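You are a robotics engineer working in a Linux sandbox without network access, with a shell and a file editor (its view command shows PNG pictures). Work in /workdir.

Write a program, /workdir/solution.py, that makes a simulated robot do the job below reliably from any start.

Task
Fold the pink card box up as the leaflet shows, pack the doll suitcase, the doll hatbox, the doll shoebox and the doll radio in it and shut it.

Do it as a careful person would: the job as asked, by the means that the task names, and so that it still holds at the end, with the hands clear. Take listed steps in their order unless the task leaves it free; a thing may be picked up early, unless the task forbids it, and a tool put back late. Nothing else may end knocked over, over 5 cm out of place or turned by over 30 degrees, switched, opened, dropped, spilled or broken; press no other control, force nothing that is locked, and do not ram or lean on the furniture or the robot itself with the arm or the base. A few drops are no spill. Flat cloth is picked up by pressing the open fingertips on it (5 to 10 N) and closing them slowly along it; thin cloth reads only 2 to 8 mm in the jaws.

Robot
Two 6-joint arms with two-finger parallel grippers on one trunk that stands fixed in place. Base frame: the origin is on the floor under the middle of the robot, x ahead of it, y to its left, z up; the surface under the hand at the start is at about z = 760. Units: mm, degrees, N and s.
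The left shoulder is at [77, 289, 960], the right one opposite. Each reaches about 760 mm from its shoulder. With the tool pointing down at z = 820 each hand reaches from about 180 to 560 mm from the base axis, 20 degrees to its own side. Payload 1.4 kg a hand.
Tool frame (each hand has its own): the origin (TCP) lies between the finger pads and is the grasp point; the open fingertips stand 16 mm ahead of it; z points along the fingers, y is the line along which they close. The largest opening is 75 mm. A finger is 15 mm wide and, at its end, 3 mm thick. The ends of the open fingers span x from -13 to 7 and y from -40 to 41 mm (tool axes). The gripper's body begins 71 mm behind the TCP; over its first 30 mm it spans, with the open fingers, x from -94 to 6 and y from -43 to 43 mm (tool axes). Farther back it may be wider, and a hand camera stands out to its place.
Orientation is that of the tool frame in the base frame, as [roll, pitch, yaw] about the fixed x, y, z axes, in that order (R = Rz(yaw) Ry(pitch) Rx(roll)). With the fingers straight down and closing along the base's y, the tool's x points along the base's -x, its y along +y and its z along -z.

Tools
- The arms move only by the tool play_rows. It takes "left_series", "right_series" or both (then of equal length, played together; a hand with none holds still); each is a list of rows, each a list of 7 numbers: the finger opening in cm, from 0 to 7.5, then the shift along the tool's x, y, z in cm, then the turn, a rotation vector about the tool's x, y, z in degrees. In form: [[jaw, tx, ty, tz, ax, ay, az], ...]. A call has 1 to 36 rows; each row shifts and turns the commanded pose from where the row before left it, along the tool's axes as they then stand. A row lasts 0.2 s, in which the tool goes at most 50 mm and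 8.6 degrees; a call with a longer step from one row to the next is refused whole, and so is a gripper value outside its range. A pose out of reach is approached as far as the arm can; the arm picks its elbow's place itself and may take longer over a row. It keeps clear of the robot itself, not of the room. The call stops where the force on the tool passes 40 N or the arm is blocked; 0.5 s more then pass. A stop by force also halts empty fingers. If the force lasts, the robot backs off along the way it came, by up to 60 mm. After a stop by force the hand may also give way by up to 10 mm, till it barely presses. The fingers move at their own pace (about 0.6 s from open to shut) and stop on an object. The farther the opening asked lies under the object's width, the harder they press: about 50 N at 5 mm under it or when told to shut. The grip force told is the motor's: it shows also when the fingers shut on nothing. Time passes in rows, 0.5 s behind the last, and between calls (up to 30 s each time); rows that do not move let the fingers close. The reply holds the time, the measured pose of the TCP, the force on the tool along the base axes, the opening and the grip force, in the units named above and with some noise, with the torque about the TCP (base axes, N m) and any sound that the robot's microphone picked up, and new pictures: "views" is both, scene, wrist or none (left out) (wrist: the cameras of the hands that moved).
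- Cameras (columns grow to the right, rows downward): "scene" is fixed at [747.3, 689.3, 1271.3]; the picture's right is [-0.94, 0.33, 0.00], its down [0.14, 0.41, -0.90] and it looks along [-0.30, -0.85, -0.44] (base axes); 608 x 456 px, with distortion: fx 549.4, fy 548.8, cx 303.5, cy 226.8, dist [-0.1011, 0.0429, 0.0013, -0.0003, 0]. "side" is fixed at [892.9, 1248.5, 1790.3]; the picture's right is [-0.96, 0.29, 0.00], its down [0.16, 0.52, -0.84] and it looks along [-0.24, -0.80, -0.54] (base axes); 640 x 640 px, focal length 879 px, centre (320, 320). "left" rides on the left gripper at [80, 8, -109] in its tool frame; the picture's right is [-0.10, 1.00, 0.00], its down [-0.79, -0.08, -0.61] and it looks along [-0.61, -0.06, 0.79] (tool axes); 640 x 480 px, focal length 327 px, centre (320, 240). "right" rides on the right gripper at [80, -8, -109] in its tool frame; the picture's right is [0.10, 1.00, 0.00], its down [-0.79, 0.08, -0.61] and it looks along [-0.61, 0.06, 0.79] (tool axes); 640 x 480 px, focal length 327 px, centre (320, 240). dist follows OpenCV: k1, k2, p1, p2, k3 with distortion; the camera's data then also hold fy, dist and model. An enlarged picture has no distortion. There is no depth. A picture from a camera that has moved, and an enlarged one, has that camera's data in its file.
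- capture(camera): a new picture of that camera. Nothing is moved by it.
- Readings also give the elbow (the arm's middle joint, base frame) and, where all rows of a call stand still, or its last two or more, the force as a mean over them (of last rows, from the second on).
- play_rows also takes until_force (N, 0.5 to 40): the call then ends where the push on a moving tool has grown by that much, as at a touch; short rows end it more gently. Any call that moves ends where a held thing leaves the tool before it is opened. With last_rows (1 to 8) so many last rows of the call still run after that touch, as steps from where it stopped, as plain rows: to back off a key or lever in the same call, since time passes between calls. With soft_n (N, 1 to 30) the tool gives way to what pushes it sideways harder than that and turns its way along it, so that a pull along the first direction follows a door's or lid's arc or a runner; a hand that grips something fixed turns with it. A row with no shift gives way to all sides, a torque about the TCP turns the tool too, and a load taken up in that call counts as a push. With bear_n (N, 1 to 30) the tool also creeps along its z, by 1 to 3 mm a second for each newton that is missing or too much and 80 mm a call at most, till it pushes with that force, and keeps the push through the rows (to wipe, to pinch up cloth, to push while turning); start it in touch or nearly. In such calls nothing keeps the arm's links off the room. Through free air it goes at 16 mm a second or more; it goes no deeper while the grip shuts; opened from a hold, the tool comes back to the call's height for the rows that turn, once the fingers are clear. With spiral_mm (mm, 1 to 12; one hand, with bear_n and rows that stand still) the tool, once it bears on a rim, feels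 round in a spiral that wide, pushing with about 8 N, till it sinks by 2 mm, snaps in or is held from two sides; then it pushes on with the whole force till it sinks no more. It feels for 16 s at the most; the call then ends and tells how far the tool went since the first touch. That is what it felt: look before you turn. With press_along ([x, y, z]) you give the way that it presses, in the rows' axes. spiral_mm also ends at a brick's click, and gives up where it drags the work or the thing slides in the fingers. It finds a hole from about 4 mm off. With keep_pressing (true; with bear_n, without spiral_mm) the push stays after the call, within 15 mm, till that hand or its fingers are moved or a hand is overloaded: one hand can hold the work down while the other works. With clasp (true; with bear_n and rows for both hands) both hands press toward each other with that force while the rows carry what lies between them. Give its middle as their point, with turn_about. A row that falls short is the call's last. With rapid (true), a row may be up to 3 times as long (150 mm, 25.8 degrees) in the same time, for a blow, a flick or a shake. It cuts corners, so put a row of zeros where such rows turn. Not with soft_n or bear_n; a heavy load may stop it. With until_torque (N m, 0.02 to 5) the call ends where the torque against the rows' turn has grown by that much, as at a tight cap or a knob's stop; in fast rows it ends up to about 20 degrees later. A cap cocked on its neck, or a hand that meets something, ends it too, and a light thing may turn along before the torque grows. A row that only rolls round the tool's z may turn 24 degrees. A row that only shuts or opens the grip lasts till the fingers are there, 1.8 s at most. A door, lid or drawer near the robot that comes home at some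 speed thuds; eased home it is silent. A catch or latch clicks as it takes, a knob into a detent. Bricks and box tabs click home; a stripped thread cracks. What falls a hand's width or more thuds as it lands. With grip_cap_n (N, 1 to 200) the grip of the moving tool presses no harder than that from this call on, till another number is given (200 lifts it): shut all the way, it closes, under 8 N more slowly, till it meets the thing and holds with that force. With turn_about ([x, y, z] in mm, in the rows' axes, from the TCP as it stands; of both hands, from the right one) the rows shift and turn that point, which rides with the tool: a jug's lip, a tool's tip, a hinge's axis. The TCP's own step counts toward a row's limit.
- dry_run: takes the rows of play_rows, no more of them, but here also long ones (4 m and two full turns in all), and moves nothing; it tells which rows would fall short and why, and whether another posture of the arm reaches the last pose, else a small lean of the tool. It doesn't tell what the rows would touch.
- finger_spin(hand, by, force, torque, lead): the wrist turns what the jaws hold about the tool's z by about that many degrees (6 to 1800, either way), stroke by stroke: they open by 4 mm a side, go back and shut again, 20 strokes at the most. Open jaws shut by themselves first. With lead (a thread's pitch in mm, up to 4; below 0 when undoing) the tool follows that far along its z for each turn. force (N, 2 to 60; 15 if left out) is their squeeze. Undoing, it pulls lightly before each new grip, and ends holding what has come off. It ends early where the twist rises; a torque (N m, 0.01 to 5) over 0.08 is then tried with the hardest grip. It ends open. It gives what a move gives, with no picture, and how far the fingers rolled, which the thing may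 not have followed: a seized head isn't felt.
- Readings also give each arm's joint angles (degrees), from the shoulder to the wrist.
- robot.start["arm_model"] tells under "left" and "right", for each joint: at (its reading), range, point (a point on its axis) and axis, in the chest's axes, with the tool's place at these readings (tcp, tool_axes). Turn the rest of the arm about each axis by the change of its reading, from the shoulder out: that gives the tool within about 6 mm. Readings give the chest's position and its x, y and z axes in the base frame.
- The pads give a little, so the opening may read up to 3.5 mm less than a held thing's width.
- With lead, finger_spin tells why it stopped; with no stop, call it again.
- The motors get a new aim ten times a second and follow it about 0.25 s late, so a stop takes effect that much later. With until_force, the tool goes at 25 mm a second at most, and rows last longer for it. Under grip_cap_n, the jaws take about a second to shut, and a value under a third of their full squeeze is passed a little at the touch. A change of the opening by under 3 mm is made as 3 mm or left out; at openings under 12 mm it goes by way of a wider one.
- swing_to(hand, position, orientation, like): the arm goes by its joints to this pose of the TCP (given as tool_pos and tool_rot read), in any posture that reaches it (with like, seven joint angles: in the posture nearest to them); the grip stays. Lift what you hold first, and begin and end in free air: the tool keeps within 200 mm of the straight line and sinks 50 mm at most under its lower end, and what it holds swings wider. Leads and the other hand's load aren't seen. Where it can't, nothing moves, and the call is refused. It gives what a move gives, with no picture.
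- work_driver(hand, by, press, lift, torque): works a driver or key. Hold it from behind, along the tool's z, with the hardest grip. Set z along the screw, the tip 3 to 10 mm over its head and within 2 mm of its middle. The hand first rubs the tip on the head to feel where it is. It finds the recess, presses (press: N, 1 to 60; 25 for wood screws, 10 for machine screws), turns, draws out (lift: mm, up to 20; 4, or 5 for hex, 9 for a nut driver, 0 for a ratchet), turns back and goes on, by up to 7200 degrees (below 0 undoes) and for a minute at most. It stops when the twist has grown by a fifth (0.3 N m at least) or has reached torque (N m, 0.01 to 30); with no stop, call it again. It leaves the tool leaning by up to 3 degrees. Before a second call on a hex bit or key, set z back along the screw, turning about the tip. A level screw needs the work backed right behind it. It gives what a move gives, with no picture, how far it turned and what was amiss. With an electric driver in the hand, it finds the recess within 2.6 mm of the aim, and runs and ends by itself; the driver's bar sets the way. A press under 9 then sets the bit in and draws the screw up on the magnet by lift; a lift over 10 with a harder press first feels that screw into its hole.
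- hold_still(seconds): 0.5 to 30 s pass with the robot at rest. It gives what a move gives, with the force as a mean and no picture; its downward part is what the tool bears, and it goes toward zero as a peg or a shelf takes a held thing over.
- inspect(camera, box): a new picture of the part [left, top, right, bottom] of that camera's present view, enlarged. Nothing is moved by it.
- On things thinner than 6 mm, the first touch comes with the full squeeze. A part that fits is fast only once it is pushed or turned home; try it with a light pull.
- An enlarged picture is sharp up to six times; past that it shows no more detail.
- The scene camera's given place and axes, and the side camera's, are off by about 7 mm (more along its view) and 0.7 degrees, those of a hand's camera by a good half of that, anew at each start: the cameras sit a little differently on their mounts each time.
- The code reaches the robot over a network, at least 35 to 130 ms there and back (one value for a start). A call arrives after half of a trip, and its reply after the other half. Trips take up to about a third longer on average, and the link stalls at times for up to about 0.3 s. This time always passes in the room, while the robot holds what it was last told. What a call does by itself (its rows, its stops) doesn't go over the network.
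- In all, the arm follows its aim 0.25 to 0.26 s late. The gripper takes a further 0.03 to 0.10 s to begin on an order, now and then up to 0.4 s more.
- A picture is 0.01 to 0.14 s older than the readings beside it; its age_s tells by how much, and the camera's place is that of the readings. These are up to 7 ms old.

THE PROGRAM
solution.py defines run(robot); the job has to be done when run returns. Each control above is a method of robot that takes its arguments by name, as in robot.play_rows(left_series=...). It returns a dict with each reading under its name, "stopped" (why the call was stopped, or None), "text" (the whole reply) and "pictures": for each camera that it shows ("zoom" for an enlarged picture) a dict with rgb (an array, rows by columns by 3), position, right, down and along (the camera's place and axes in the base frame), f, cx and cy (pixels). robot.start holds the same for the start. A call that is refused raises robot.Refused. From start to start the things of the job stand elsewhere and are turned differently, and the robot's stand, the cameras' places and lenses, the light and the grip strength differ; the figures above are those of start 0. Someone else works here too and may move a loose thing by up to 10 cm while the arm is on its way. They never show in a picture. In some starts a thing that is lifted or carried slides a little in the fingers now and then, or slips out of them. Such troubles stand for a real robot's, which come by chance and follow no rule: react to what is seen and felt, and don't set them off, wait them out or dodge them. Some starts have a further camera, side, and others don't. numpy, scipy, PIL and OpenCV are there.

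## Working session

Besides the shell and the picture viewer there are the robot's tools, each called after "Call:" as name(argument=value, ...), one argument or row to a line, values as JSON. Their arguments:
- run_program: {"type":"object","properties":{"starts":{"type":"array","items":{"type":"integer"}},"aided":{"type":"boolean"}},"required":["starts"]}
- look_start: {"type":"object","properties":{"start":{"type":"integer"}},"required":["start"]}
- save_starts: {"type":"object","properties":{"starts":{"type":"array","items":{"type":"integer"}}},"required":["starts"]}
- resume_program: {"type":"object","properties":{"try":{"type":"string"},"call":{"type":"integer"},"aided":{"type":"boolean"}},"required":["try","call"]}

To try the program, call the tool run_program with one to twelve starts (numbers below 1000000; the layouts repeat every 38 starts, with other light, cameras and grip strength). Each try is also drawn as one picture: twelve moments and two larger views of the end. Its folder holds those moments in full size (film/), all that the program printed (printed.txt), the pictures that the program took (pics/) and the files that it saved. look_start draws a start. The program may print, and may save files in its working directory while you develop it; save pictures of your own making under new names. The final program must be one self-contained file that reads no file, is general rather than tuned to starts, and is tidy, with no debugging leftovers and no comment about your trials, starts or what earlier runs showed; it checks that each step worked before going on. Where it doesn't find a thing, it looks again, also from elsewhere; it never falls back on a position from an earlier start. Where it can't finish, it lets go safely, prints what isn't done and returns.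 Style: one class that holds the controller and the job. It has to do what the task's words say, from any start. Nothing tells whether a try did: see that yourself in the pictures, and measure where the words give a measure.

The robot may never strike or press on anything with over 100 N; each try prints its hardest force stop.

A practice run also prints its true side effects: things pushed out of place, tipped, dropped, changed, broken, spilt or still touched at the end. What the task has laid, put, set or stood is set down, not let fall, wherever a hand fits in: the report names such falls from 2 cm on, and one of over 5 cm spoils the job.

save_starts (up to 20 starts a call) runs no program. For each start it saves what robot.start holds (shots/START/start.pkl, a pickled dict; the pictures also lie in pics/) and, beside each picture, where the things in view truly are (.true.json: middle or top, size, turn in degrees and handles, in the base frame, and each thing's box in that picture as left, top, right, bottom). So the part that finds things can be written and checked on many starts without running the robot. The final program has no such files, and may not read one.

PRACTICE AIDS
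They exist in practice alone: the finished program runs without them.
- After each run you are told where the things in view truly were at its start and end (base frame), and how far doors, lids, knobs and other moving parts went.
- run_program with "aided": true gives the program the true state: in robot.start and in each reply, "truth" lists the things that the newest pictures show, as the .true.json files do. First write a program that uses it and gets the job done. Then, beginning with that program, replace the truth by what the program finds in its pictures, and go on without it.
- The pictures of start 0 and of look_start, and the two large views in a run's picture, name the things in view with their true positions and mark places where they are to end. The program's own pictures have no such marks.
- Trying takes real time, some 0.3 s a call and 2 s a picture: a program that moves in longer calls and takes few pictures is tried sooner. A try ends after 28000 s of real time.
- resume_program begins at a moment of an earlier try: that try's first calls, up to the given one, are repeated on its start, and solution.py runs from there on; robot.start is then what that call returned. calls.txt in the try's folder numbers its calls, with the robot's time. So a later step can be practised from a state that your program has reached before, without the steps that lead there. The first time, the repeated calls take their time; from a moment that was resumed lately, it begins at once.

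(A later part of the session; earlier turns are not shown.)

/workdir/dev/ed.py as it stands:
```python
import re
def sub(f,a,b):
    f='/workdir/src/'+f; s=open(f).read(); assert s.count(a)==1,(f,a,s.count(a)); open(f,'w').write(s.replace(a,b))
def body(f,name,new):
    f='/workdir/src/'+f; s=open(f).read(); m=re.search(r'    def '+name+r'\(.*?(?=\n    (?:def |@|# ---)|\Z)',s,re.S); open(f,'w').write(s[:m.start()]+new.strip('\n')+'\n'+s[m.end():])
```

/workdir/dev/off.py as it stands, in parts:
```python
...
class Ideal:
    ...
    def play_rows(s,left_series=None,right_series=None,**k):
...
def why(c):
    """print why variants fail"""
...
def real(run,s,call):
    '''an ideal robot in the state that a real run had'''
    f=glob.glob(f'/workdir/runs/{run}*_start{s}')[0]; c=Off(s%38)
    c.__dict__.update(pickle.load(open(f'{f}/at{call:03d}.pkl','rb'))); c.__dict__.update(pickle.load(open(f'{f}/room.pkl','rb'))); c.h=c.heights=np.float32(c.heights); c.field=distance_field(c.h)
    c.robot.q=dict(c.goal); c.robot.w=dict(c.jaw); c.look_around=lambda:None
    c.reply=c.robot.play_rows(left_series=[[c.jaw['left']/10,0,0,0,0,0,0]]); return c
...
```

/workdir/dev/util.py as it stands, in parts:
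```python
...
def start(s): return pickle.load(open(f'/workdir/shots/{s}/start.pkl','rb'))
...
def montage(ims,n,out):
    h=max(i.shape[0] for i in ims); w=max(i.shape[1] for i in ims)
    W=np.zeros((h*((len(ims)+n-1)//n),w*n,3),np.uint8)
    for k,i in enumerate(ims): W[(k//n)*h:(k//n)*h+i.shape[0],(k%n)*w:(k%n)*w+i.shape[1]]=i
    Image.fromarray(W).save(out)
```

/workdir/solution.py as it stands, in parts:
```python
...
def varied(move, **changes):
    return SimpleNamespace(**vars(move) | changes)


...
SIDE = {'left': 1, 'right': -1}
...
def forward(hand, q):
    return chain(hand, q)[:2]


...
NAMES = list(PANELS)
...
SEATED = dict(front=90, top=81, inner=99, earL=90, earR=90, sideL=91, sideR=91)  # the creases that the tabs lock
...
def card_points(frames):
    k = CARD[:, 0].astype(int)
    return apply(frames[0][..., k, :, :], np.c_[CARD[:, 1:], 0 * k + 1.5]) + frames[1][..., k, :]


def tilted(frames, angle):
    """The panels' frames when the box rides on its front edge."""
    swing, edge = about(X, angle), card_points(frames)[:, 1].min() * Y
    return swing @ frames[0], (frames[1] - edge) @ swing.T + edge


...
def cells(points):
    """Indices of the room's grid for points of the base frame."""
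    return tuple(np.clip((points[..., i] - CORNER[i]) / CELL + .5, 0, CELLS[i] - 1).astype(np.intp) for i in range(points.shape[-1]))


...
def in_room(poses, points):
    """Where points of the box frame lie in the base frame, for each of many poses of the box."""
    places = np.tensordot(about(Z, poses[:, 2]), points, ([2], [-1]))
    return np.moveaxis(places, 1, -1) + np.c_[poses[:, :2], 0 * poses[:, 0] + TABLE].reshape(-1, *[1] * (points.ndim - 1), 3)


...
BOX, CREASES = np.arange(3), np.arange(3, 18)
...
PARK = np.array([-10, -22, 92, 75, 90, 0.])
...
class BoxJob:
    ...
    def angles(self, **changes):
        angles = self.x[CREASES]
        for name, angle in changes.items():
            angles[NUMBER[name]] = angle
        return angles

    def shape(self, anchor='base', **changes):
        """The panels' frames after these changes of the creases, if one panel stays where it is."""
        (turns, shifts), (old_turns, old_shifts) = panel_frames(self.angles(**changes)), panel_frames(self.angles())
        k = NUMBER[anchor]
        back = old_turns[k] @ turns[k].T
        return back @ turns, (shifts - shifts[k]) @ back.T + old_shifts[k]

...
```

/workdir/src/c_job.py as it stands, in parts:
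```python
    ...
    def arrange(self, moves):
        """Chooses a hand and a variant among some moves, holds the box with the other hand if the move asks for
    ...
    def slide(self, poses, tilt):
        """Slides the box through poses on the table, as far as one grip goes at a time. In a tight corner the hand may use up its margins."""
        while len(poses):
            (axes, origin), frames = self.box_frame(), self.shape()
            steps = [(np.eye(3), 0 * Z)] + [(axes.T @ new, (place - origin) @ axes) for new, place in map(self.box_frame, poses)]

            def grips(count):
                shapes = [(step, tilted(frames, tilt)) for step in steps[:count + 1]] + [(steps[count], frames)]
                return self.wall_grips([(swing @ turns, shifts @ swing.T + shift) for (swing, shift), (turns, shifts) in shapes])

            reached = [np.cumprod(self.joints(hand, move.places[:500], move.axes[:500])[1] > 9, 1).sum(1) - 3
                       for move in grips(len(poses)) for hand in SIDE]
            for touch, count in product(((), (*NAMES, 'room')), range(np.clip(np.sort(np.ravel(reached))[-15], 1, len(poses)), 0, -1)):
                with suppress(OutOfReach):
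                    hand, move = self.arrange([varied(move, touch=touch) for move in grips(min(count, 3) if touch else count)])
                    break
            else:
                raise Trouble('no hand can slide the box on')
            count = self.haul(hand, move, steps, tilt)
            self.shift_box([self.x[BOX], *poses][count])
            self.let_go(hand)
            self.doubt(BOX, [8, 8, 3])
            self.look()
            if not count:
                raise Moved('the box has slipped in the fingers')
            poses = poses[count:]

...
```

```bash
cd /workdir; cp dev/final_101.py solution.py; cat /tmp/t437.txt | cut -c1-700; ls runs/102_start434/pics | grep png; cd dev; python - <<'E'
from util import *
ims=[cv2.resize(np.array(Image.open(f).convert('RGB')),(640,480),interpolation=cv2.INTER_AREA) for f in sorted(glob.glob('/workdir/runs/102_start434/pics/*.png'))[-6:] if 'zoom' in f or 'left' in f or 'right' in f]
montage(ims,2,'a.png')
E
```

```text
{'base': np.float64(0.0), 'front': np.float64(90.0), 'top': np.float64(81.0), 'inner': np.float64(99.0), 'back': np.float64(0.0), 'lid': np.float64(-1.0), 'flap': np.float64(1.0), 'sideR': np.float64(91.0), 'earR': np.float64(90.0), 'rearR': np.float64(94.0), 'wingR': np.float64(0.0), 'sideL': np.float64(91.0), 'earL': np.float64(90.0), 'rearL': np.float64(97.0), 'wingL': np.float64(1.0)} [ 373.6 -129.9  919.9] 2
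[372, -186, 152] [['wingL ajar', 'wingR ajar', 'flap ajar'], ['wingL', 'wingR', 'flap']] [False, False, False]
  way [[372.0, -160.0, 162.0], [390.0, -160.0, 162.0], [426.0, -168.0, 152.0], [442.0, -197.0, 502.0], [474.0, -228.0, 492.0], [486.0, -225.0, 482.0], [495.0, -260.0, 472.0], [500.0, -297.0, 462.0], [503.0, -316.0, 452.0], [502.0, -317.0, 442.0], [515.0, -318.0, 432.0], [526.0, -318.0, 422.0], [533.0, -316.0, 412.0]] tilt 7 overlap [0.  0.1 0.  0.  0.4 0.  0.  0.  0.  0.  0.  0.  0. ]
  TROUBLE no hand can slide the box on [ 372. -186.  152.]
[375, -183, 153] [['wingL ajar', 'wingR ajar', 'flap ajar'], ['wingL', 'wingR', 'flap']] [False, False, False]
  way [[375.0, -176.0, 163.0], [374.0, -172.0, 173.0], [373.0, -153.0, 183.0], [372.0, -138.0, 193.0], [371.0, -144.0, 203.0]] tilt 7 overlap [0.4 0.2 0.  0.  0. ]
  ok -> [ 371.2 -143.7  203. ]
[369, -189, 151] [['wingL ajar', 'wingR ajar', 'flap ajar'], ['wingL', 'wingR', 'flap']] [False, False, False]
  way [[369.0, -181.0, 161.0], [369.0, -176.0, 171.0], [405.0, -163.0, 161.0], [423.0, -171.0, 151.0], [439.0, -200.0, 501.0], [471.0, -213.0, 491.0], [482.0, -229.0, 481.0], [491.0, -264.0, 471.0], [496.0, -301.0, 461.0], [498.0, -320.0, 451.0], [497.0, -321.0, 441.0], [510.0, -322.0, 431.0], [520.0, -322.0, 421.0], [527.0, -320.0, 411.0]] tilt 14 overlap [0.  0.6 0.2 0.  0.  0.  0.  0.  0.  0.  0.  0.  0.  0. ]
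  ok -> [ 527.4 -319.9  411. ]
[372, -190, 150] [['wingL ajar', 'wingR ajar', 'flap ajar'], ['wingL', 'wingR', 'flap']] [False, False, False]
  way [[372.0, -164.0, 160.0], [372.0, -159.0, 170.0], [408.0, -164.0, 160.0], [426.0, -172.0, 150.0], [442.0, -201.0, 500.0], [474.0, -215.0, 490.0], [485.0, -231.0, 480.0], [493.0, -266.0, 470.0], [498.0, -303.0, 460.0], [500.0, -322.0, 450.0], [498.0, -323.0, 440.0], [511.0, -324.0, 430.0], [521.0, -324.0, 420.0], [528.0, -321.0, 410.0]] tilt 7 overlap [0.  0.  0.2 0.  0.  0.1 0.  0.  0.  0.  0.  0.  0.  0. ]
  TROUBLE no hand can slide the box on [ 372. -190.  150.]
850_side.png
851_zoom.png
852_scene.png
853_zoom.png
854_left.png
855_right.png
```

View /workdir/dev/a.png

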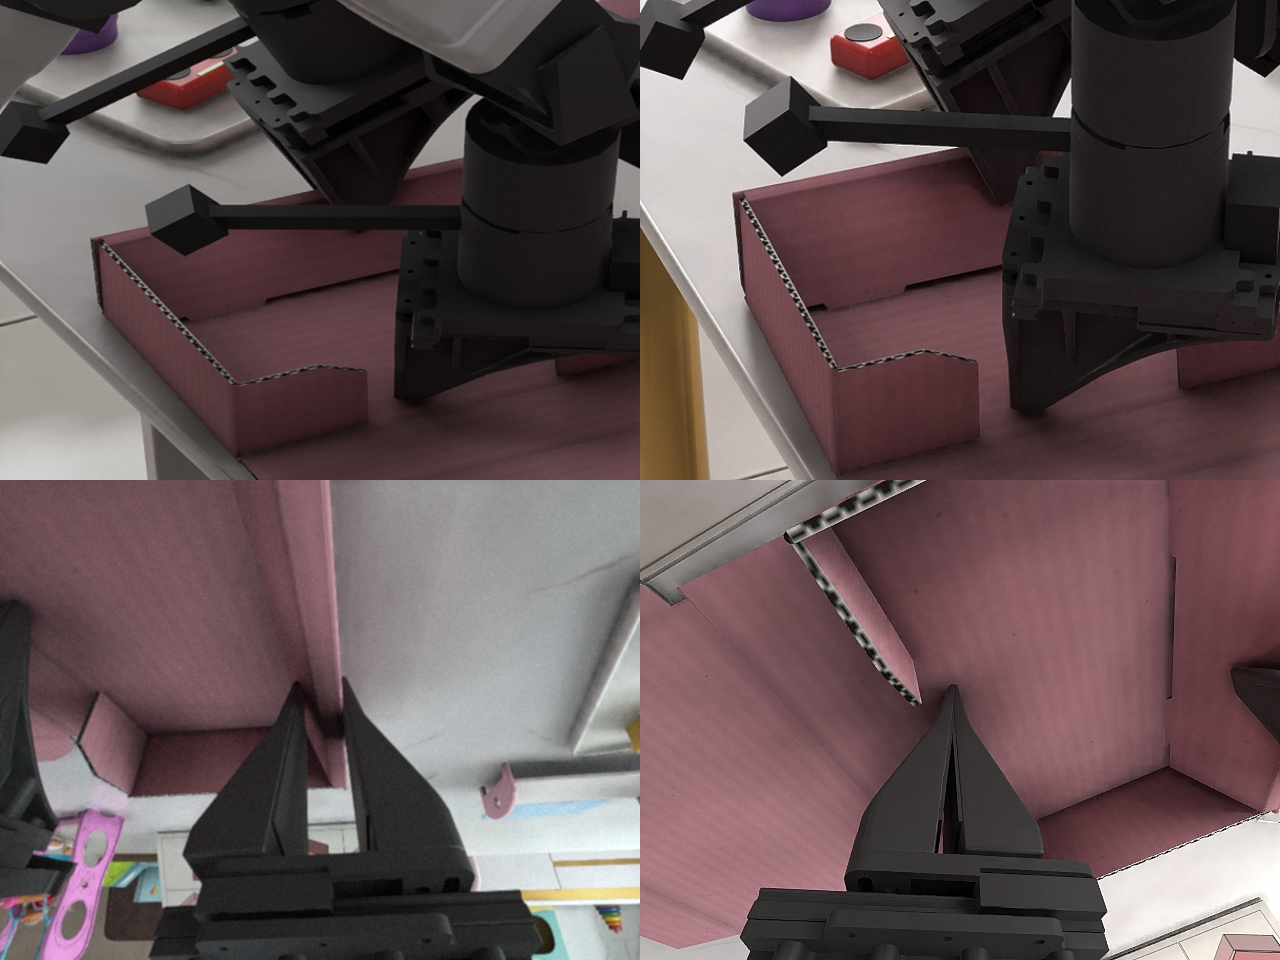

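```bash
cd /workdir; cat > dev/probe_pinch.py <<'E'
import numpy as np
from scipy.spatial.transform import Rotation
def run(robot):
    R = Rotation.from_euler('xyz', robot.start['left_tool_rot'], degrees=True).as_matrix()
    def go(jaw, d=(0, 0, 0), n=2, cap=200):
        r = robot.play_rows(left_series=[[jaw / 10, *map(float, R.T @ np.array(d) / 10 / n), 0, 0, 0]] * n, grip_cap_n=cap)
        print(jaw, d, 'w', r['left_grip_width'], 'pos', r['left_tool_pos'], r['left_tool_rot'], 'F', r['left_contact_force'], r['stopped'], 'CLICK' * r['text'].count('click'))
        return r['left_grip_width']
    for d in (6, 6, 6, 6):
        go(34); go(34, (0, 0, -d), 3)
        if go(0) < 11.3: break
    go(0, cap=12)
    for _ in range(4): go(0, (0, 0, -6), 3, 12)
E
cp dev/probe_pinch.py solution.py
cat > dev/t437b.py <<'E'
from off import *
c=real('089',247,704); c.hold=None; c.clicks=2
c.x[CREASES]=c.angles(**SEATED,wingL=0,wingR=0,flap=0,back=0,lid=0); c.x[BOX]=[372,-186,152]
for h in SIDE: c.goal[h]=PARK; c.aim[h]=forward(h,PARK); c.robot.q[h]=PARK; c.force[h]=0*Z
c.reply=c.robot.play_rows(left_series=[[7.5,0,0,0,0,0,0]])
why(c)
try: BoxJob.slide(c,np.array([[372.,-160,162]]),7)
except Trouble as e: print(e)
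E
sed -n 4,39p src/c_job.py; sed -n 62,100p src/c_job.py; sed -n 264,291p src/c_job.py; cd dev; timeout 60 python t437b.py 2>&1 | cut -c1-200 | head -50
```

```text
    def options(self, hand, move, count):
        """The best of a move's variants that this hand can do: their numbers, joint readings and merits."""
        move.axes = np.broadcast_to(move.axes, move.places.shape + (3,))
        q, room = self.joints(hand, move.places, move.axes)
        room = room.min(1)
        merit, reached = move.merit + .3 * np.minimum(room, 18), np.nonzero(room > 5)[0]
        for failed in self.failed[hand]:
            merit -= 7 * np.exp(-((q[:, 1] - failed) ** 2).sum(1) / 40 ** 2)
        for k, load in getattr(move, 'loads', {}).items():
            extra = self.push(hand, q[reached, k], load)
            give = shift_by(hand, q[reached, k], extra) / GIVE
            merit[reached] -= 12 * np.maximum(give - .8, 0)
            room[reached] *= (give < 1.3) & (joint_room(q[reached, k] + extra) > 2)
        order, slacks = np.argsort(self.random.normal(size=len(room)) * (1 + count / 50) - merit), np.full(len(room), 8.)
        order, found = order[room[order] > 5], np.zeros(0, int)
        for first in range(0, min(len(order), 1500), 4 * count):
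            keep = order[first:first + 4 * count]
            for k, (jaw, shape) in enumerate(zip(move.jaws, move.shapes)):
                if len(keep):
                    gaps = self.gaps(hand, q[keep, k], jaw, shape, skip=('arm', *move.skip))
                    slack = np.min([gap for name, gap in gaps.items() if name not in move.touch], 0)
                    slacks[keep] = np.minimum(slacks[keep], slack)
                    keep = keep[(slack > 1.5) & (np.min(list(gaps.values()), 0) > -3)]
            for k, load in getattr(move, 'loads', {}).items():
                keep = keep[self.beam_gap(hand, q[keep, k] + self.push(hand, q[keep, k], load)) > 4]
            if hasattr(move, 'beside'):
                apart = self.apart(hand, q[keep, -3:, None], 0, move.beside, 74).min((1, 2))
                merit[keep] += .3 * np.minimum(apart - 20, 0)
                keep = keep[apart > -15]
            found = np.r_[found, keep]
            if len(found) >= count:
                break
        merit += .5 * (slacks - 8)
        found = found[np.argsort(-merit[found])][:count]
        return found, q[found], merit[found]

    def card_clear(self, poses, move):
        """For each pose of the box, whether the card that a move raises stays clear of the things around."""
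        points, now = np.array([card_points(shape) for shape in move.shapes[::-2]]), card_points(self.shape())
        points = points[points[..., 2] > now[:, 2] + 12][::3]
        return (self.field[cells(in_room(poses, points))] > 0).all(1)

    def choose(self, moves):
        """The best hand and variant among some moves, its joint readings, and the other hand's hold if one is needed."""
        @lru_cache(None)
        def helps(hand, k):
            ways = [way for way in self.holds(moves[k]) if getattr(way, 'hand', hand) == hand]
            return [(way, *self.options(hand, way, 200 // len(ways))) for way in ways]

        @lru_cache(None)
        def sequels(hand, k):
            return self.options(hand, moves[k].sequel, 60)[1]

        choices, best = [], (-np.inf,)
        for k, move in enumerate(moves):
            for hand in [*getattr(move, 'hands', SIDE)] * int(self.card_clear(self.x[None, BOX], move)[0]):
                choices += [(merit, hand, k, number, q) for number, q, merit in zip(*self.options(hand, move, 24))]
        for merit, hand, k, number, q in sorted(choices, key=lambda choice: -choice[0]):
            move, other = moves[k], OTHER[hand]
            if not hasattr(move, 'region'):
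                return hand, variant(move, number), q, None
            if hasattr(move, 'sequel') and (self.apart(hand, q[-3:-1, None, None], 74, sequels(other, k), 0).min((0, 2)) > 8).sum() < 4:
                continue
            for way, held, held_q, held_merit in helps(other, k):
                both = merit + held_merit + 4
                if hasattr(move, 'out'):
                    both -= .1 * abs(np.cross(np.reshape(way.spot, (-1, 3))[held] - move.places[number, 1], move.out)[:, 2])
                both = self.side_by_side(hand, move, q, held_q, both, best[0] + 1)
                if both.max(initial=-np.inf) > best[0]:
                    hold = self.hold if hasattr(way, 'kept') else varied(variant(way, held[both.argmax()]), hand=other)
                    best = both.max(), hand, variant(move, number), q, hold
        if len(best) == 1:
            raise OutOfReach('no pose of the arms reaches the place')
        return best[1:]

    def lead(self, hand, places, forces, tip, jaws=None, offset=0):
        """Leads the tool through places against a load that is only roughly known. Gives the offset that it took."""
        axes = self.tool(hand, self.goal[hand])[1]
        for k, (place, force) in enumerate(zip(places, forces)):
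            for _ in range(3):
                self.follow(hand, place + offset, jaws=None if jaws is None else jaws[k], forces=force, tip=tip, step=3)
                miss = place + axes @ tip - self.point(hand, tip)
                self.trace('miss', miss)
                offset = offset + .8 * np.clip(miss, -10, 10)
                if np.linalg.norm(miss) < (3 if k == len(places) - 1 else 8):
                    break
        return offset

    def grip(self, name, shapes, slant=55, opening=36, pivot=False, count=2500, **more):
        """A move in which the fingers come over a wall's edge, take it by its faces and go with it through these shapes.
        With pivot, the wall may do some of its turning between the pads."""
        (ends, inward), k, side = GRIPS[name], NUMBER[name], self.random.choice([-1., 1.], count)
        slants, share = self.random.uniform(-slant, slant, count), self.random.random(count)
        y, z = np.outer(side, Z), apply(about(Z, slants), inward)
        axes, shapes = np.stack([np.cross(y, z), y, z], -1), [self.shape()] * 2 + shapes
        turns, shifts = np.array([s[0][k] for s in shapes]), np.array([s[1][k] for s in shapes])
        places = (ends[0] + np.outer(share, np.subtract(ends[1], ends[0])))[:, None] - np.eye(len(shapes))[0, :, None] * 45 * z[:, None]
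        slip = pivot * self.random.random(count)
        swings = turn(np.multiply.outer(-slip, turn_of(turns @ turns[0].T))) @ turns if pivot else turns
        return SimpleNamespace(places=apply(turns, places) + shifts, axes=swings @ axes[:, None], shapes=shapes,
                               jaws=[opening] * 2 + [3] * (len(shapes) - 2), merit=-.06 * abs(slants) - 2 * abs(share - .5) - 3 * slip,
                               touch=(), skip=(name, 'top', 'inner', 'earL', 'earR') if name == 'front' else (name,), **more)

no hand can slide the box on
```

Call:
resume_program(
  try="101_start434",
  call=798,
  aided=true,
)

```text
start 434: the program ran to its end; ended at 1063 s after 17 calls; force stops 0; side effects: gift is still touched; gift front is still touched; gift inner is still touched; picture: runs/103_start434/film.png
truly, at the start (base frame, mm): pink card box middle [486.0, -212.0, 761.0], turned -103.0 degrees; doll suitcase middle [535.0, 246.0, 773.0], turned -158.0 degrees; pink card box inside top [487.0, -212.0, 763.0], turned -103.0 degrees; doll hatbox middle [449.0, 215.0, 773.0], turned -162.0 degrees; doll shoebox middle [561.0, 164.0, 773.0], turned -169.0 degrees; doll radio middle [474.0, 137.0, 772.0], turned -156.0 degrees; pink card box inner wall middle [339.0, -179.0, 761.0], turned to -0.0 degrees (shut 90.0, open 0.0); pink card box wall top middle [365.0, -185.0, 761.0], turned to -0.0 degrees (shut 90.0, open 0.0); small white tray middle [505.0, 190.0, 765.0], turned -162.0 degrees; pink card box left front ear middle [417.0, -73.0, 761.0], turned to -0.0 degrees (shut 90.0, open 0.0); pink card box front wall middle [392.0, -191.0, 761.0], turned to -0.0 degrees (shut 90.0, open 0.0); pink card box right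 front ear middle [364.0, -308.0, 761.0], turned to -0.0 degrees (shut 90.0, open 0.0); pink card box left side middle [512.0, -94.0, 761.0], turned to 0.0 degrees (shut 90.0, open 0.0); pink card box right side middle [459.0, -330.0, 761.0], turned to 0.0 degrees (shut 90.0, open 0.0); doll bed middle [690.0, 170.0, 791.0], turned -90.0 degrees; pink card box left back ear middle [605.0, -115.0, 761.0], turned to 0.0 degrees (shut 90.0, open 0.0)
truly, at the end (base frame, mm): pink card box middle [440.0, -116.0, 761.0], turned 177.0 degrees; doll suitcase middle [535.0, 246.0, 773.0], turned -158.0 degrees; pink card box inside top [440.0, -118.0, 763.0], turned 177.0 degrees; doll hatbox middle [449.0, 215.0, 773.0], turned -162.0 degrees; doll radio middle [474.0, 137.0, 772.0], turned -156.0 degrees; pink card box inner wall middle [444.0, -54.0, 788.0], turned to 98.1 degrees (shut 90.0, open 0.0); pink card box front wall middle [444.0, -44.0, 786.0], turned to 89.1 degrees (shut 90.0, open 0.0); pink card box wall top middle [444.0, -47.0, 811.0], turned to 73.4 degrees (shut 90.0, open 0.0); pink card box back wall middle [434.0, -212.0, 762.0], turned to 0.0 degrees (shut 90.0, open 0.0); pink card box right back ear middle [367.0, -179.0, 785.0], turned to 92.9 degrees (shut 90.0, open 0.0); pink card box left back ear middle [505.0, -187.0, 785.0], turned to 93.1 degrees (shut 90.0, open 0.0); pink card box right side middle [344.0, -111.0, 786.0], turned to 91.5 degrees (shut 90.0, open 0.0); pink card box left side middle [536.0, -122.0, 786.0], turned to 91.5 degrees (shut 90.0, open 0.0); pink card box lid middle [429.0, -302.0, 762.0], turned to -0.1 degrees (shut 90.0, open 0.0); pink card box right lid wing middle [319.0, -299.0, 762.0], turned to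 0.1 degrees (shut 90.0, open 0.0); pink card box left lid wing middle [539.0, -312.0, 762.0], turned to 0.6 degrees (shut 90.0, open 0.0)
truly, parts that move: pink card box inner wall turns from 90 (shut) to 0 (open) degrees: -0 at the start, -0 to 98.1 on the way, 98.1 at the end; pink card box wall top turns from 90 (shut) to 0 (open) degrees: -0 at the start, -0 to 96.8 on the way, 73.4 at the end; pink card box left front ear turns from 90 (shut) to 0 (open) degrees: -0 at the start, -0 to -0 on the way, -0 at the end; pink card box front wall turns from 90 (shut) to 0 (open) degrees: -0 at the start, -0 to 89.8 on the way, 89.1 at the end; pink card box right front ear turns from 90 (shut) to 0 (open) degrees: -0 at the start, -0 to -0 on the way, -0 at the end; pink card box left side turns from 90 (shut) to 0 (open) degrees: 0 at the start, 0 to 91.6 on the way, 91.5 at the end; pink card box right side turns from 90 (shut) to 0 (open) degrees: 0 at the start, 0 to 91.6 on the way, 91.5 at the end; pink card box left back ear turns from 90 (shut) to 0 (open) degrees: 0 at the start, 0 to 93.1 on the way, 93.1 at the end
34 (0, 0, 0) w 33.7 pos [454.9, -45.3, 801.5] [-177.6, 18.2, -178.8] F [-2.0, 1.2, 2.2] None 
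34 (0, 0, -6) w 33.7 pos [455.6, -46.1, 800.2] [-177.5, 18.3, -178.8] F [-1.4, 2.9, 2.9] None 
0 (0, 0, 0) w 16.6 pos [455.2, -41.0, 799.8] [-178.8, 18.4, -179.0] F [-1.8, 3.7, 6.4] None 
34 (0, 0, 0) w 33.7 pos [457.0, -46.4, 800.1] [-177.4, 18.7, -178.6] F [-1.0, 1.2, 2.7] None 
34 (0, 0, -6) w 33.7 pos [457.9, -47.0, 797.2] [-177.3, 18.8, -178.6] F [0.9, 1.2, 2.9] None 
0 (0, 0, 0) w 17.0 pos [457.8, -41.7, 796.2] [-178.5, 18.8, -178.8] F [-3.0, 4.3, 5.9] None 
34 (0, 0, 0) w 34.4 pos [459.6, -47.4, 796.7] [-177.1, 19.2, -178.7] F [0.1, -0.3, 2.9] None 
34 (0, 0, -6) w 34.0 pos [459.8, -48.1, 791.6] [-177.1, 19.2, -178.7] F [-2.2, 2.7, 3.9] None 
0 (0, 0, 0) w 17.8 pos [459.9, -42.1, 790.3] [-178.1, 18.9, -178.5] F [-2.4, 5.0, 5.7] None 
34 (0, 0, 0) w 33.7 pos [460.8, -47.9, 790.2] [-177.0, 19.5, -178.6] F [0.4, -0.7, 3.2] None 
34 (0, 0, -6) w 33.7 pos [461.4, -48.6, 785.1] [-177.0, 19.6, -178.6] F [-1.0, 0.2, 2.9] None 
0 (0, 0, 0) w 14.8 pos [461.5, -40.9, 783.0] [-178.1, 19.0, -178.4] F [-1.1, 4.8, 6.1] None 
0 (0, 0, 0) w 14.8 pos [461.6, -40.8, 783.0] [-178.3, 18.9, -178.4] F [-2.0, 4.2, 5.0] None 
0 (0, 0, -6) w 14.8 pos [461.4, -40.7, 782.8] [-178.3, 18.9, -178.4] F [-1.7, 1.6, 6.0] None 
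0 (0, 0, -6) w 14.4 pos [461.3, -40.7, 782.6] [-178.4, 18.9, -178.4] F [-0.8, 2.7, 8.1] None 
0 (0, 0, -6) w 14.4 pos [461.1, -40.9, 782.3] [-178.4, 18.9, -178.5] F [-4.0, 5.2, 8.7] None 
0 (0, 0, -6) w 14.4 pos [461.0, -41.0, 782.0] [-178.5, 19.1, -178.5] F [-4.3, 4.3, 11.9] None
```

```bash
cd /workdir; cat > dev/probe_pinch.py <<'E'
import numpy as np
from scipy.spatial.transform import Rotation
def run(robot):
    state = [Rotation.from_euler('xyz', robot.start['left_tool_rot'], degrees=True).as_matrix()]
    def go(jaw, d=(0, 0, 0), a=(0, 0, 0), n=2, cap=200, say=True):
        R = state[0]
        r = robot.play_rows(left_series=[[jaw / 10, *map(float, R.T @ np.array(d) / 10 / n), *map(float, R.T @ np.array(a) / n)]] * n, grip_cap_n=cap)
        state[0] = Rotation.from_rotvec(a, degrees=True).as_matrix() @ R
        if say or r['stopped']: print(jaw, d, a, 'w', r['left_grip_width'], r['left_tool_pos'], r['left_tool_rot'], 'F', r['left_contact_force'], r['left_ft_torque'], r['stopped'], 'CLICK' * r['text'].count('click'))
        return r['left_grip_width']
    def again(d=(0, 0, 0)):
        go(34, say=False); go(34, d, n=3, say=False); go(0)
    for level in (0, 20):
        if level: again((0, 0, -level))
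        for a in ((7, 0, 0), (-7, 0, 0), (0, 0, 6), (0, 0, -6)):
            go(0, a=a); w = go(0, a=tuple(-v for v in a))
            if w < 12: again()
        go(0, (0, 0, 14)); w = go(0, (0, 0, -14))
        if w < 12: again()
        go(0, (0, 14, 0)); w = go(0, (0, -14, 0))
E
cp dev/probe_pinch.py solution.py
cd dev; python - <<'E'
from ed import sub
sub('c_job.py', '''        """Slides the box through poses on the table, as far as one grip goes at a time. In a tight corner the hand may use up its margins."""''',
'''        """Slides the box through poses on the table, as far as one grip goes at a time. In a tight corner the hand may use up
        its margins, and the box is tilted less where its lid has no room to rise."""''')
sub('c_job.py', """            def grips(count):
                shapes = [(step, tilted(frames, tilt)) for step""", """            def grips(count, lift):
                shapes = [(step, tilted(frames, lift)) for step""")
sub('c_job.py', """                       for move in grips(len(poses)) for hand in SIDE]
            for touch, count in product(((), (*NAMES, 'room')), range(np.clip(np.sort(np.ravel(reached))[-15], 1, len(poses)), 0, -1)):
                with suppress(OutOfReach):
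                    hand, move = self.arrange([varied(move, touch=touch) for move in grips(min(count, 3) if touch else count)])
                    break
""", """                       for move in grips(len(poses), tilt) for hand in SIDE]
            counts = range(np.clip(np.sort(np.ravel(reached))[-15], 1, len(poses)), 0, -1)
            for lift, touch, count in product(sorted({tilt, tilt / 2, 0}, reverse=True), ((), (*NAMES, 'room')), counts):
                if count > (2 if lift < tilt else 3 if touch else count):
                    continue
                with suppress(OutOfReach):
                    hand, move = self.arrange([varied(move, touch=touch) for move in grips(count, lift)])
                    break
""")
sub('c_job.py', "count = self.haul(hand, move, steps, tilt)", "count = self.haul(hand, move, steps, lift)")
E
cat > t437b.py <<'E'
from off import *
c=real('089',247,704); c.hold=None; c.clicks=2
c.x[CREASES]=c.angles(**SEATED,wingL=0,wingR=0,flap=0,back=0,lid=0); c.x[BOX]=[372,-186,152]
for h in SIDE: c.goal[h]=PARK; c.aim[h]=forward(h,PARK); c.robot.q[h]=PARK; c.force[h]=0*Z
c.reply=c.robot.play_rows(left_series=[[7.5,0,0,0,0,0,0]])
p=in_room(c.x[None,BOX],card_points(tilted(c.shape(),7)))[0]; bad=c.field[cells(p)]==0; print('tilted points in things',p[bad].round()[:6],c.h[cells(p[bad][:,:2])][:6])
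oh=c.haul
def haul(hand,move,steps,tilt): print('haul',hand,len(move.places)-4,'tilt',tilt,move.touch[:1]); return oh(hand,move,steps,tilt)
c.haul=haul
try: BoxJob.slide(c,np.array([[372.0, -160.0, 162.0], [390.0, -160.0, 162.0], [426.0, -168.0, 152.0], [442.0, -197.0, 502.0], [474.0, -228.0, 492.0]]),7); print('ok',c.x[BOX])
except Trouble as e: print(e)
E
(timeout 100 python t437b.py > /tmp/t437b.txt 2>&1 &); grep -h -B1 -A3 "pinch" ../runs/090_start2{66,69,78,80}/log.txt | cut -c1-170 | head -24
```

```text
536 l seat_tabs tip [-20.3 -57.8   7.9] err [-3.9  1.7 -6.7] F [0.2 2.9 0.1] w 34.2 front=88 top=96 inner=52 earR=90 earL=90 t=740/985
      pinch 8.6
541 l seat_tabs tip [-16.3 -72.3   0.6] err [ 3.6 -4.3 -8. ] F [ 0.6 -1.8 23.6] w 8.6 front=90 top=71 inner=110 t=747/995
543 l seat_tabs tip [-18.4 -68.6   5.7] err [-2.1  3.7  5.1] F [ 0.3 -3.4  3.7] w 8.6  t=748/997
546 l lead tip [-19.8 -67.4  22.4] err [-2.9  0.9  2.3] F [-0.1 -2.5 -1. ] w 14.6 top=70 inner=108 t=751/1000
--
571 l seat_tabs tip [ 34.8 -57.8   4.7] err [-4.5  1.8 -9.7] F [ 1.6 -2.  -1.6] w 33.8 earR=91 t=853/1116
      pinch 8.4
576 l seat_tabs tip [ 35.2 -72.1  -2.8] err [-1.  -4.4 -8. ] F [ 1.   2.  22.1] w 9.0 top=75 inner=106 earR=90 earL=90 t=859/1125
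578 l seat_tabs tip [ 34.7 -68.3   3.6] err [-0.4  3.8  6.4] F [ 1.5 -1.6  1.5] w 9.0  t=860/1128
581 l lead tip [ 40.3 -69.7  18.4] err [ 0.5 -1.5 -1.5] F [ 0.2 -0.5 -0.6] w 15.0 front=90 top=76 inner=103 t=864/1132
--
474 l seat_tabs tip [ 38.6 -57.1   5.9] err [-0.6  2.4 -8.3] F [-0.7  5.1 -3.8] w 34.0  t=726/958
      pinch 8.4
479 l seat_tabs tip [ 36.9 -71.2   0.2] err [-1.5 -2.8 -5.7] F [ 0.9 -1.6 21.6] w 9.2 front=90 top=78 inner=102 earL=90 t=732/969
481 l seat_tabs tip [ 39.  -69.    3.7] err [2.1 2.3 3.6] F [ 0.9 -1.8  2. ] w 8.9  t=734/971
484 l lead tip [ 40.2 -68.1  20. ] err [0.4 0.2 0.2] F [-0.5 -0.6 -0.3] w 15.1 inner=100 t=737/974
--
557 l seat_tabs tip [ 16.9 -57.5   4.4] err [  0.3   2.  -10.4] F [ 0.9  2.4 -2.6] w 34.3  t=802/1056
      pinch 8.4
562 l seat_tabs tip [ 14.5 -73.8  -2.5] err [ -1.7  -5.3 -10.3] F [ 0.7  1.4 20.8] w 9.1 top=78 inner=102 earR=90 earL=90 t=809/1066
564 l seat_tabs tip [ 15.7 -69.1   3.5] err [1.3 4.7 6.1] F [-0.3 -0.3  1.4] w 9.1  t=810/1068
567 l lead tip [ 16.5 -71.2  17.3] err [-0.6 -3.  -3. ] F [ 0.6 -0.1 -0.8] w 14.9 front=90 inner=100 t=814/1072
```

Call:
resume_program(
  try="101_start434",
  call=798,
)

```text
start 434: the program ran to its end; ended at 1096 s after 48 calls; force stops 0; side effects: gift is still touched; gift front is still touched; gift inner is still touched; picture: runs/104_start434/film.png
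truly, at the start (base frame, mm): pink card box middle [486.0, -212.0, 761.0], turned -103.0 degrees; doll suitcase middle [535.0, 246.0, 773.0], turned -158.0 degrees; pink card box inside top [487.0, -212.0, 763.0], turned -103.0 degrees; doll hatbox middle [449.0, 215.0, 773.0], turned -162.0 degrees; doll shoebox middle [561.0, 164.0, 773.0], turned -169.0 degrees; doll radio middle [474.0, 137.0, 772.0], turned -156.0 degrees; pink card box inner wall middle [339.0, -179.0, 761.0], turned to -0.0 degrees (shut 90.0, open 0.0); pink card box wall top middle [365.0, -185.0, 761.0], turned to -0.0 degrees (shut 90.0, open 0.0); small white tray middle [505.0, 190.0, 765.0], turned -162.0 degrees; pink card box left front ear middle [417.0, -73.0, 761.0], turned to -0.0 degrees (shut 90.0, open 0.0); pink card box front wall middle [392.0, -191.0, 761.0], turned to -0.0 degrees (shut 90.0, open 0.0); pink card box right front ear middle [364.0, -308.0, 761.0], turned to -0.0 degrees (shut 90.0, open 0.0); pink card box left side middle [512.0, -94.0, 761.0], turned to 0.0 degrees (shut 90.0, open 0.0); pink card box right side middle [459.0, -330.0, 761.0], turned to 0.0 degrees (shut 90.0, open 0.0); doll bed middle [690.0, 170.0, 791.0], turned -90.0 degrees; pink card box left back ear middle [605.0, -115.0, 761.0], turned to 0.0 degrees (shut 90.0, open 0.0)
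truly, at the end (base frame, mm): pink card box middle [443.0, -110.0, 765.0], turned 176.0 degrees; doll suitcase middle [535.0, 246.0, 773.0], turned -158.0 degrees; pink card box inside top [443.0, -111.0, 766.0], turned 176.0 degrees; doll hatbox middle [449.0, 215.0, 773.0], turned -162.0 degrees; doll radio middle [474.0, 137.0, 772.0], turned -156.0 degrees; pink card box front wall middle [448.0, -39.0, 792.0], turned to 90.3 degrees (shut 90.0, open 0.0); pink card box inner wall middle [447.0, -46.0, 795.0], turned to 112.7 degrees (shut 90.0, open 0.0); pink card box wall top middle [447.0, -44.0, 817.0], turned to 67.4 degrees (shut 90.0, open 0.0); pink card box back wall middle [436.0, -205.0, 762.0], turned to 2.5 degrees (shut 90.0, open 0.0); pink card box right back ear middle [369.0, -173.0, 785.0], turned to 92.3 degrees (shut 90.0, open 0.0); pink card box left back ear middle [507.0, -182.0, 785.0], turned to 92.4 degrees (shut 90.0, open 0.0); pink card box right side middle [347.0, -104.0, 789.0], turned to 91.2 degrees (shut 90.0, open 0.0); pink card box left side middle [539.0, -117.0, 789.0], turned to 91.2 degrees (shut 90.0, open 0.0); pink card box lid middle [430.0, -295.0, 762.0], turned to 0.0 degrees (shut 90.0, open 0.0); pink card box right lid wing middle [320.0, -291.0, 762.0], turned to 0.1 degrees (shut 90.0, open 0.0); pink card box left lid wing middle [539.0, -306.0, 762.0], turned to 0.6 degrees (shut 90.0, open 0.0)
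truly, parts that move: pink card box inner wall turns from 90 (shut) to 0 (open) degrees: -0 at the start, -0 to 112.9 on the way, 112.7 at the end; pink card box wall top turns from 90 (shut) to 0 (open) degrees: -0 at the start, -0 to 96.8 on the way, 67.4 at the end; pink card box left front ear turns from 90 (shut) to 0 (open) degrees: -0 at the start, -0 to -0 on the way, -0 at the end; pink card box front wall turns from 90 (shut) to 0 (open) degrees: -0 at the start, -0 to 90.6 on the way, 90.3 at the end; pink card box right front ear turns from 90 (shut) to 0 (open) degrees: -0 at the start, -0 to -0 on the way, -0 at the end; pink card box left side turns from 90 (shut) to 0 (open) degrees: 0 at the start, 0 to 91.6 on the way, 91.2 at the end; pink card box right side turns from 90 (shut) to 0 (open) degrees: 0 at the start, 0 to 91.6 on the way, 91.2 at the end; pink card box left back ear turns from 90 (shut) to 0 (open) degrees: 0 at the start, 0 to 93.1 on the way, 92.4 at the end
F [-0.7, 3.0, 4.9] [-0.51, -0.1, -0.07] None 
0 (0, 14, 0) (0, 0, 0) w 9.2 [457.6, -36.4, 800.5] [-176.8, 18.6, -178.6] F [1.3, -3.1, 2.5] [0.64, 0.59, 0.05] None 
0 (0, -14, 0) (0, 0, 0) w 9.2 [456.6, -38.5, 800.4] [-178.8, 18.3, -179.3] F [-4.3, 5.7, 2.8] [-0.3, -0.22, -0.09] None 
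0 (0, 0, 0) (0, 0, 0) w 8.5 [458.2, -39.1, 783.1] [-179.2, 18.6, -179.4] F [0.3, 1.1, 4.0] [0.47, 0.33, -0.03] None 
0 (0, 0, 0) (7, 0, 0) w 8.9 [458.8, -40.2, 789.7] [174.5, 18.6, 179.0] F [-7.6, 7.9, 5.2] [-0.8, -0.73, -0.17] None 
0 (0, 0, 0) (-7, 0, 0) w 8.5 [458.0, -39.1, 783.0] [-179.7, 18.7, -179.6] F [3.6, -1.7, 4.7] [0.27, 0.34, -0.06] None 
0 (0, 0, 0) (0, 0, 0) w 8.5 [453.6, -38.7, 777.0] [-179.7, 18.0, -179.4] F [0.7, 0.6, 2.8] [0.37, 0.22, -0.09] None 
0 (0, 0, 0) (-7, 0, 0) w 8.9 [455.2, -32.5, 776.0] [-176.9, 19.7, -179.8] F [-1.0, -0.8, -0.7] [0.37, -0.11, 0.13] stopped in row 2 (left hand): the arm was blocked; the commanded pose is now the measured one 
0 (0, 0, 0) (7, 0, 0) w 8.5 [455.7, -36.0, 781.7] [177.9, 19.8, 178.5] F [-2.4, 2.0, 0.7] [-0.03, -0.06, -0.04] None 
0 (0, 0, 0) (0, 0, 0) w 8.5 [456.7, -37.8, 782.3] [178.1, 19.9, 178.8] F [-1.8, 4.2, 2.8] [-0.43, 0.2, -0.02] None 
0 (0, 0, 0) (0, 0, 6) w 8.1 [456.5, -39.7, 782.3] [178.7, 20.0, -175.4] F [-4.6, 4.0, 0.7] [-0.09, -0.08, -0.08] None 
0 (0, 0, 0) (0, 0, -6) w 8.1 [460.4, -40.7, 783.2] [179.0, 20.3, -178.8] F [3.2, -3.0, -0.2] [-0.03, 0.21, 0.31] None 
0 (0, 0, 0) (0, 0, 0) w 8.5 [459.3, -39.3, 781.0] [178.5, 20.1, 179.4] F [-0.1, -0.1, 0.0] [-0.07, -0.01, 0.02] None 
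0 (0, 0, 0) (0, 0, -6) w 8.5 [461.9, -42.2, 778.8] [179.5, 20.2, 175.9] F [3.4, -2.1, 0.9] [-0.14, 0.28, 0.28] None 
0 (0, 0, 0) (0, 0, 6) w 8.5 [458.7, -41.9, 780.1] [178.6, 20.2, 178.2] F [-3.8, 3.0, 0.1] [-0.16, -0.17, -0.09] None 
0 (0, 0, 0) (0, 0, 0) w 8.5 [457.6, -36.3, 778.1] [177.5, 19.8, 178.8] F [-0.9, 0.8, 1.7] [-0.5, -0.18, -0.09] None 
0 (0, 0, 14) (0, 0, 0) w 8.5 [457.6, -36.8, 781.3] [177.4, 19.8, 178.7] F [-2.5, 2.9, -1.3] [-0.09, -0.38, -0.12] None 
0 (0, 0, -14) (0, 0, 0) w 8.5 [457.4, -36.4, 780.4] [177.4, 19.8, 178.7] F [0.7, 0.3, 1.7] [-0.24, -0.09, -0.12] None 
0 (0, 0, 0) (0, 0, 0) w 8.9 [459.0, -33.2, 779.8] [177.1, 19.9, 178.9] F [-0.7, 1.8, 2.3] [-0.44, -0.27, -0.08] None 
0 (0, 14, 0) (0, 0, 0) w 8.5 [459.2, -29.3, 777.5] [178.9, 20.2, 179.8] F [3.3, -2.8, 0.9] [-0.2, 0.19, 0.13] None 
0 (0, -14, 0) (0, 0, 0) w 8.5 [457.2, -32.3, 783.4] [176.7, 19.9, 178.7] F [-4.2, 5.2, 0.6] [-0.21, -0.39, -0.07] None
```

```bash
cd /workdir; cp dev/final_101.py solution.py; cat /tmp/t437b.txt
```

```text
tilted points in things [[ 173. -364.  801.]
 [ 174. -410.  806.]
 [ 169. -407.  806.]
 [ 176. -359.  800.]
 [ 172. -337.  798.]
 [ 177. -300.  794.]] [0. 0. 0. 0. 0. 0.]
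haul right 2 tilt 3.5 ()
haul right 3 tilt 7 ()
ok [ 474. -228.  492.]
```

```bash
cd /workdir; head -14 runs/104_start434/printed.txt | cut -c1-200; sed -n 1,12p runs/104_start434/film/../calls.txt >/dev/null; grep -n "^TIP\|^def about\|^def turn\|^def foremost\|^GIVE" -A2 src/a_geom.py | head -30
```

```text
0 (0, 0, 0) (7, 0, 0) w 16.6 [454.2, -43.8, 810.4] [176.2, 17.7, 179.8] F [-4.4, 6.2, 4.9] [-0.83, -0.14, -0.07] None 
0 (0, 0, 0) (-7, 0, 0) w 15.9 [454.1, -40.1, 801.8] [-178.1, 17.4, -178.2] F [3.4, -0.7, 5.5] [-0.24, 0.38, 0.12] None 
0 (0, 0, 0) (-7, 0, 0) w 13.7 [453.4, -38.3, 801.2] [-172.4, 17.5, -176.3] F [0.8, 1.0, 5.3] [0.03, 0.02, 0.06] None 
0 (0, 0, 0) (7, 0, 0) w 13.3 [454.1, -38.9, 802.1] [-177.4, 17.4, -178.0] F [-4.4, 5.7, 2.7] [-0.47, 0.06, -0.05] None 
0 (0, 0, 0) (0, 0, 6) w 13.7 [454.5, -39.5, 802.5] [-178.5, 17.4, -175.5] F [-2.8, 6.2, 2.9] [-0.38, 0.02, -0.45] None 
0 (0, 0, 0) (0, 0, -6) w 12.9 [454.4, -39.5, 802.5] [-178.5, 17.5, -177.1] F [-1.7, 2.9, 3.6] [-0.41, -0.08, 0.14] None 
0 (0, 0, 0) (0, 0, -6) w 11.5 [454.1, -39.5, 802.7] [-178.3, 17.4, 179.9] F [0.3, 1.1, 3.5] [-0.43, 0.05, 0.68] None 
0 (0, 0, 0) (0, 0, 6) w 11.1 [454.6, -39.1, 802.6] [-178.5, 17.5, -179.5] F [-3.5, 7.0, 3.1] [-0.43, 0.16, -0.16] None 
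0 (0, 0, 0) (0, 0, 0) w 13.3 [456.0, -40.3, 800.4] [-178.7, 18.2, -179.2] F [0.4, 2.5, 4.3] [-0.54, -0.1, -0.03] None 
0 (0, 0, 14) (0, 0, 0) w 12.2 [456.3, -39.9, 801.6] [-178.7, 18.1, -179.2] F [-0.6, 2.9, 0.7] [-0.48, -0.17, -0.05] None 
0 (0, 0, -14) (0, 0, 0) w 11.8 [456.1, -39.9, 801.1] [-178.7, 18.1, -179.1] F [0.5, 2.1, 3.1] [-0.44, -0.02, -0.03] None 
0 (0, 0, 0) (0, 0, 0) w 12.9 [456.5, -40.5, 800.6] [-178.6, 18.3, -178.9] F [-0.7, 3.0, 4.9] [-0.51, -0.1, -0.07] None 
0 (0, 14, 0) (0, 0, 0) w 9.2 [457.6, -36.4, 800.5] [-176.8, 18.6, -178.6] F [1.3, -3.1, 2.5] [0.64, 0.59, 0.05] None 
0 (0, -14, 0) (0, 0, 0) w 9.2 [456.6, -38.5, 800.4] [-178.8, 18.3, -179.3] F [-4.3, 5.7, 2.8] [-0.3, -0.22, -0.09] None 
22:def turn(vector):
23-    """Rotation matrices of rotation vectors."""
24-    vector = np.asarray(vector, float)
--
28:def about(axis, angle):
29-    """Rotation matrices of angles about one axis."""
30-    cross = np.cross(np.eye(3), axis)
--
34:def turn_of(matrix):
35-    return Rotation.from_matrix(matrix).as_rotvec(degrees=True)
36-
--
82:GIVE = 195  # how far the tool may be sent beyond what it touches before the arm counts as blocked
83-MOUNT = {hand: (np.array([[-.0976 * s, .9952, 0], [-.787, -.0772 * s, -.6122], [-.6093, -.0597 * s, .7907]]).T,
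84-                np.array([80, 7.8 * s, -109.4])) for hand, s in SIDE.items()}
--
182:def foremost(axes, direction):
183-    """The point of a finger's pad that lies farthest in a direction."""
184-    x, z = [6.5, 6.5, -5, -13, -22, -39], [-20, 15.5, 15.5, 8, 0, -13]
--
247:TIPPING = {'front': (((-22, -92), (22, -83)), ('sideL', 'sideR')),
248-           'sideL': (((-116, -30), (-107, 30)), ('sideR',)), 'sideR': (((107, -30), (116, 30)), ('sideL',)),
249-           'wingL': (((-109, 182), (-102, 212)), ('sideR', 'wingR')), 'wingR': (((102, 182), (109, 212)), ('sideL', 'wingL')),
```

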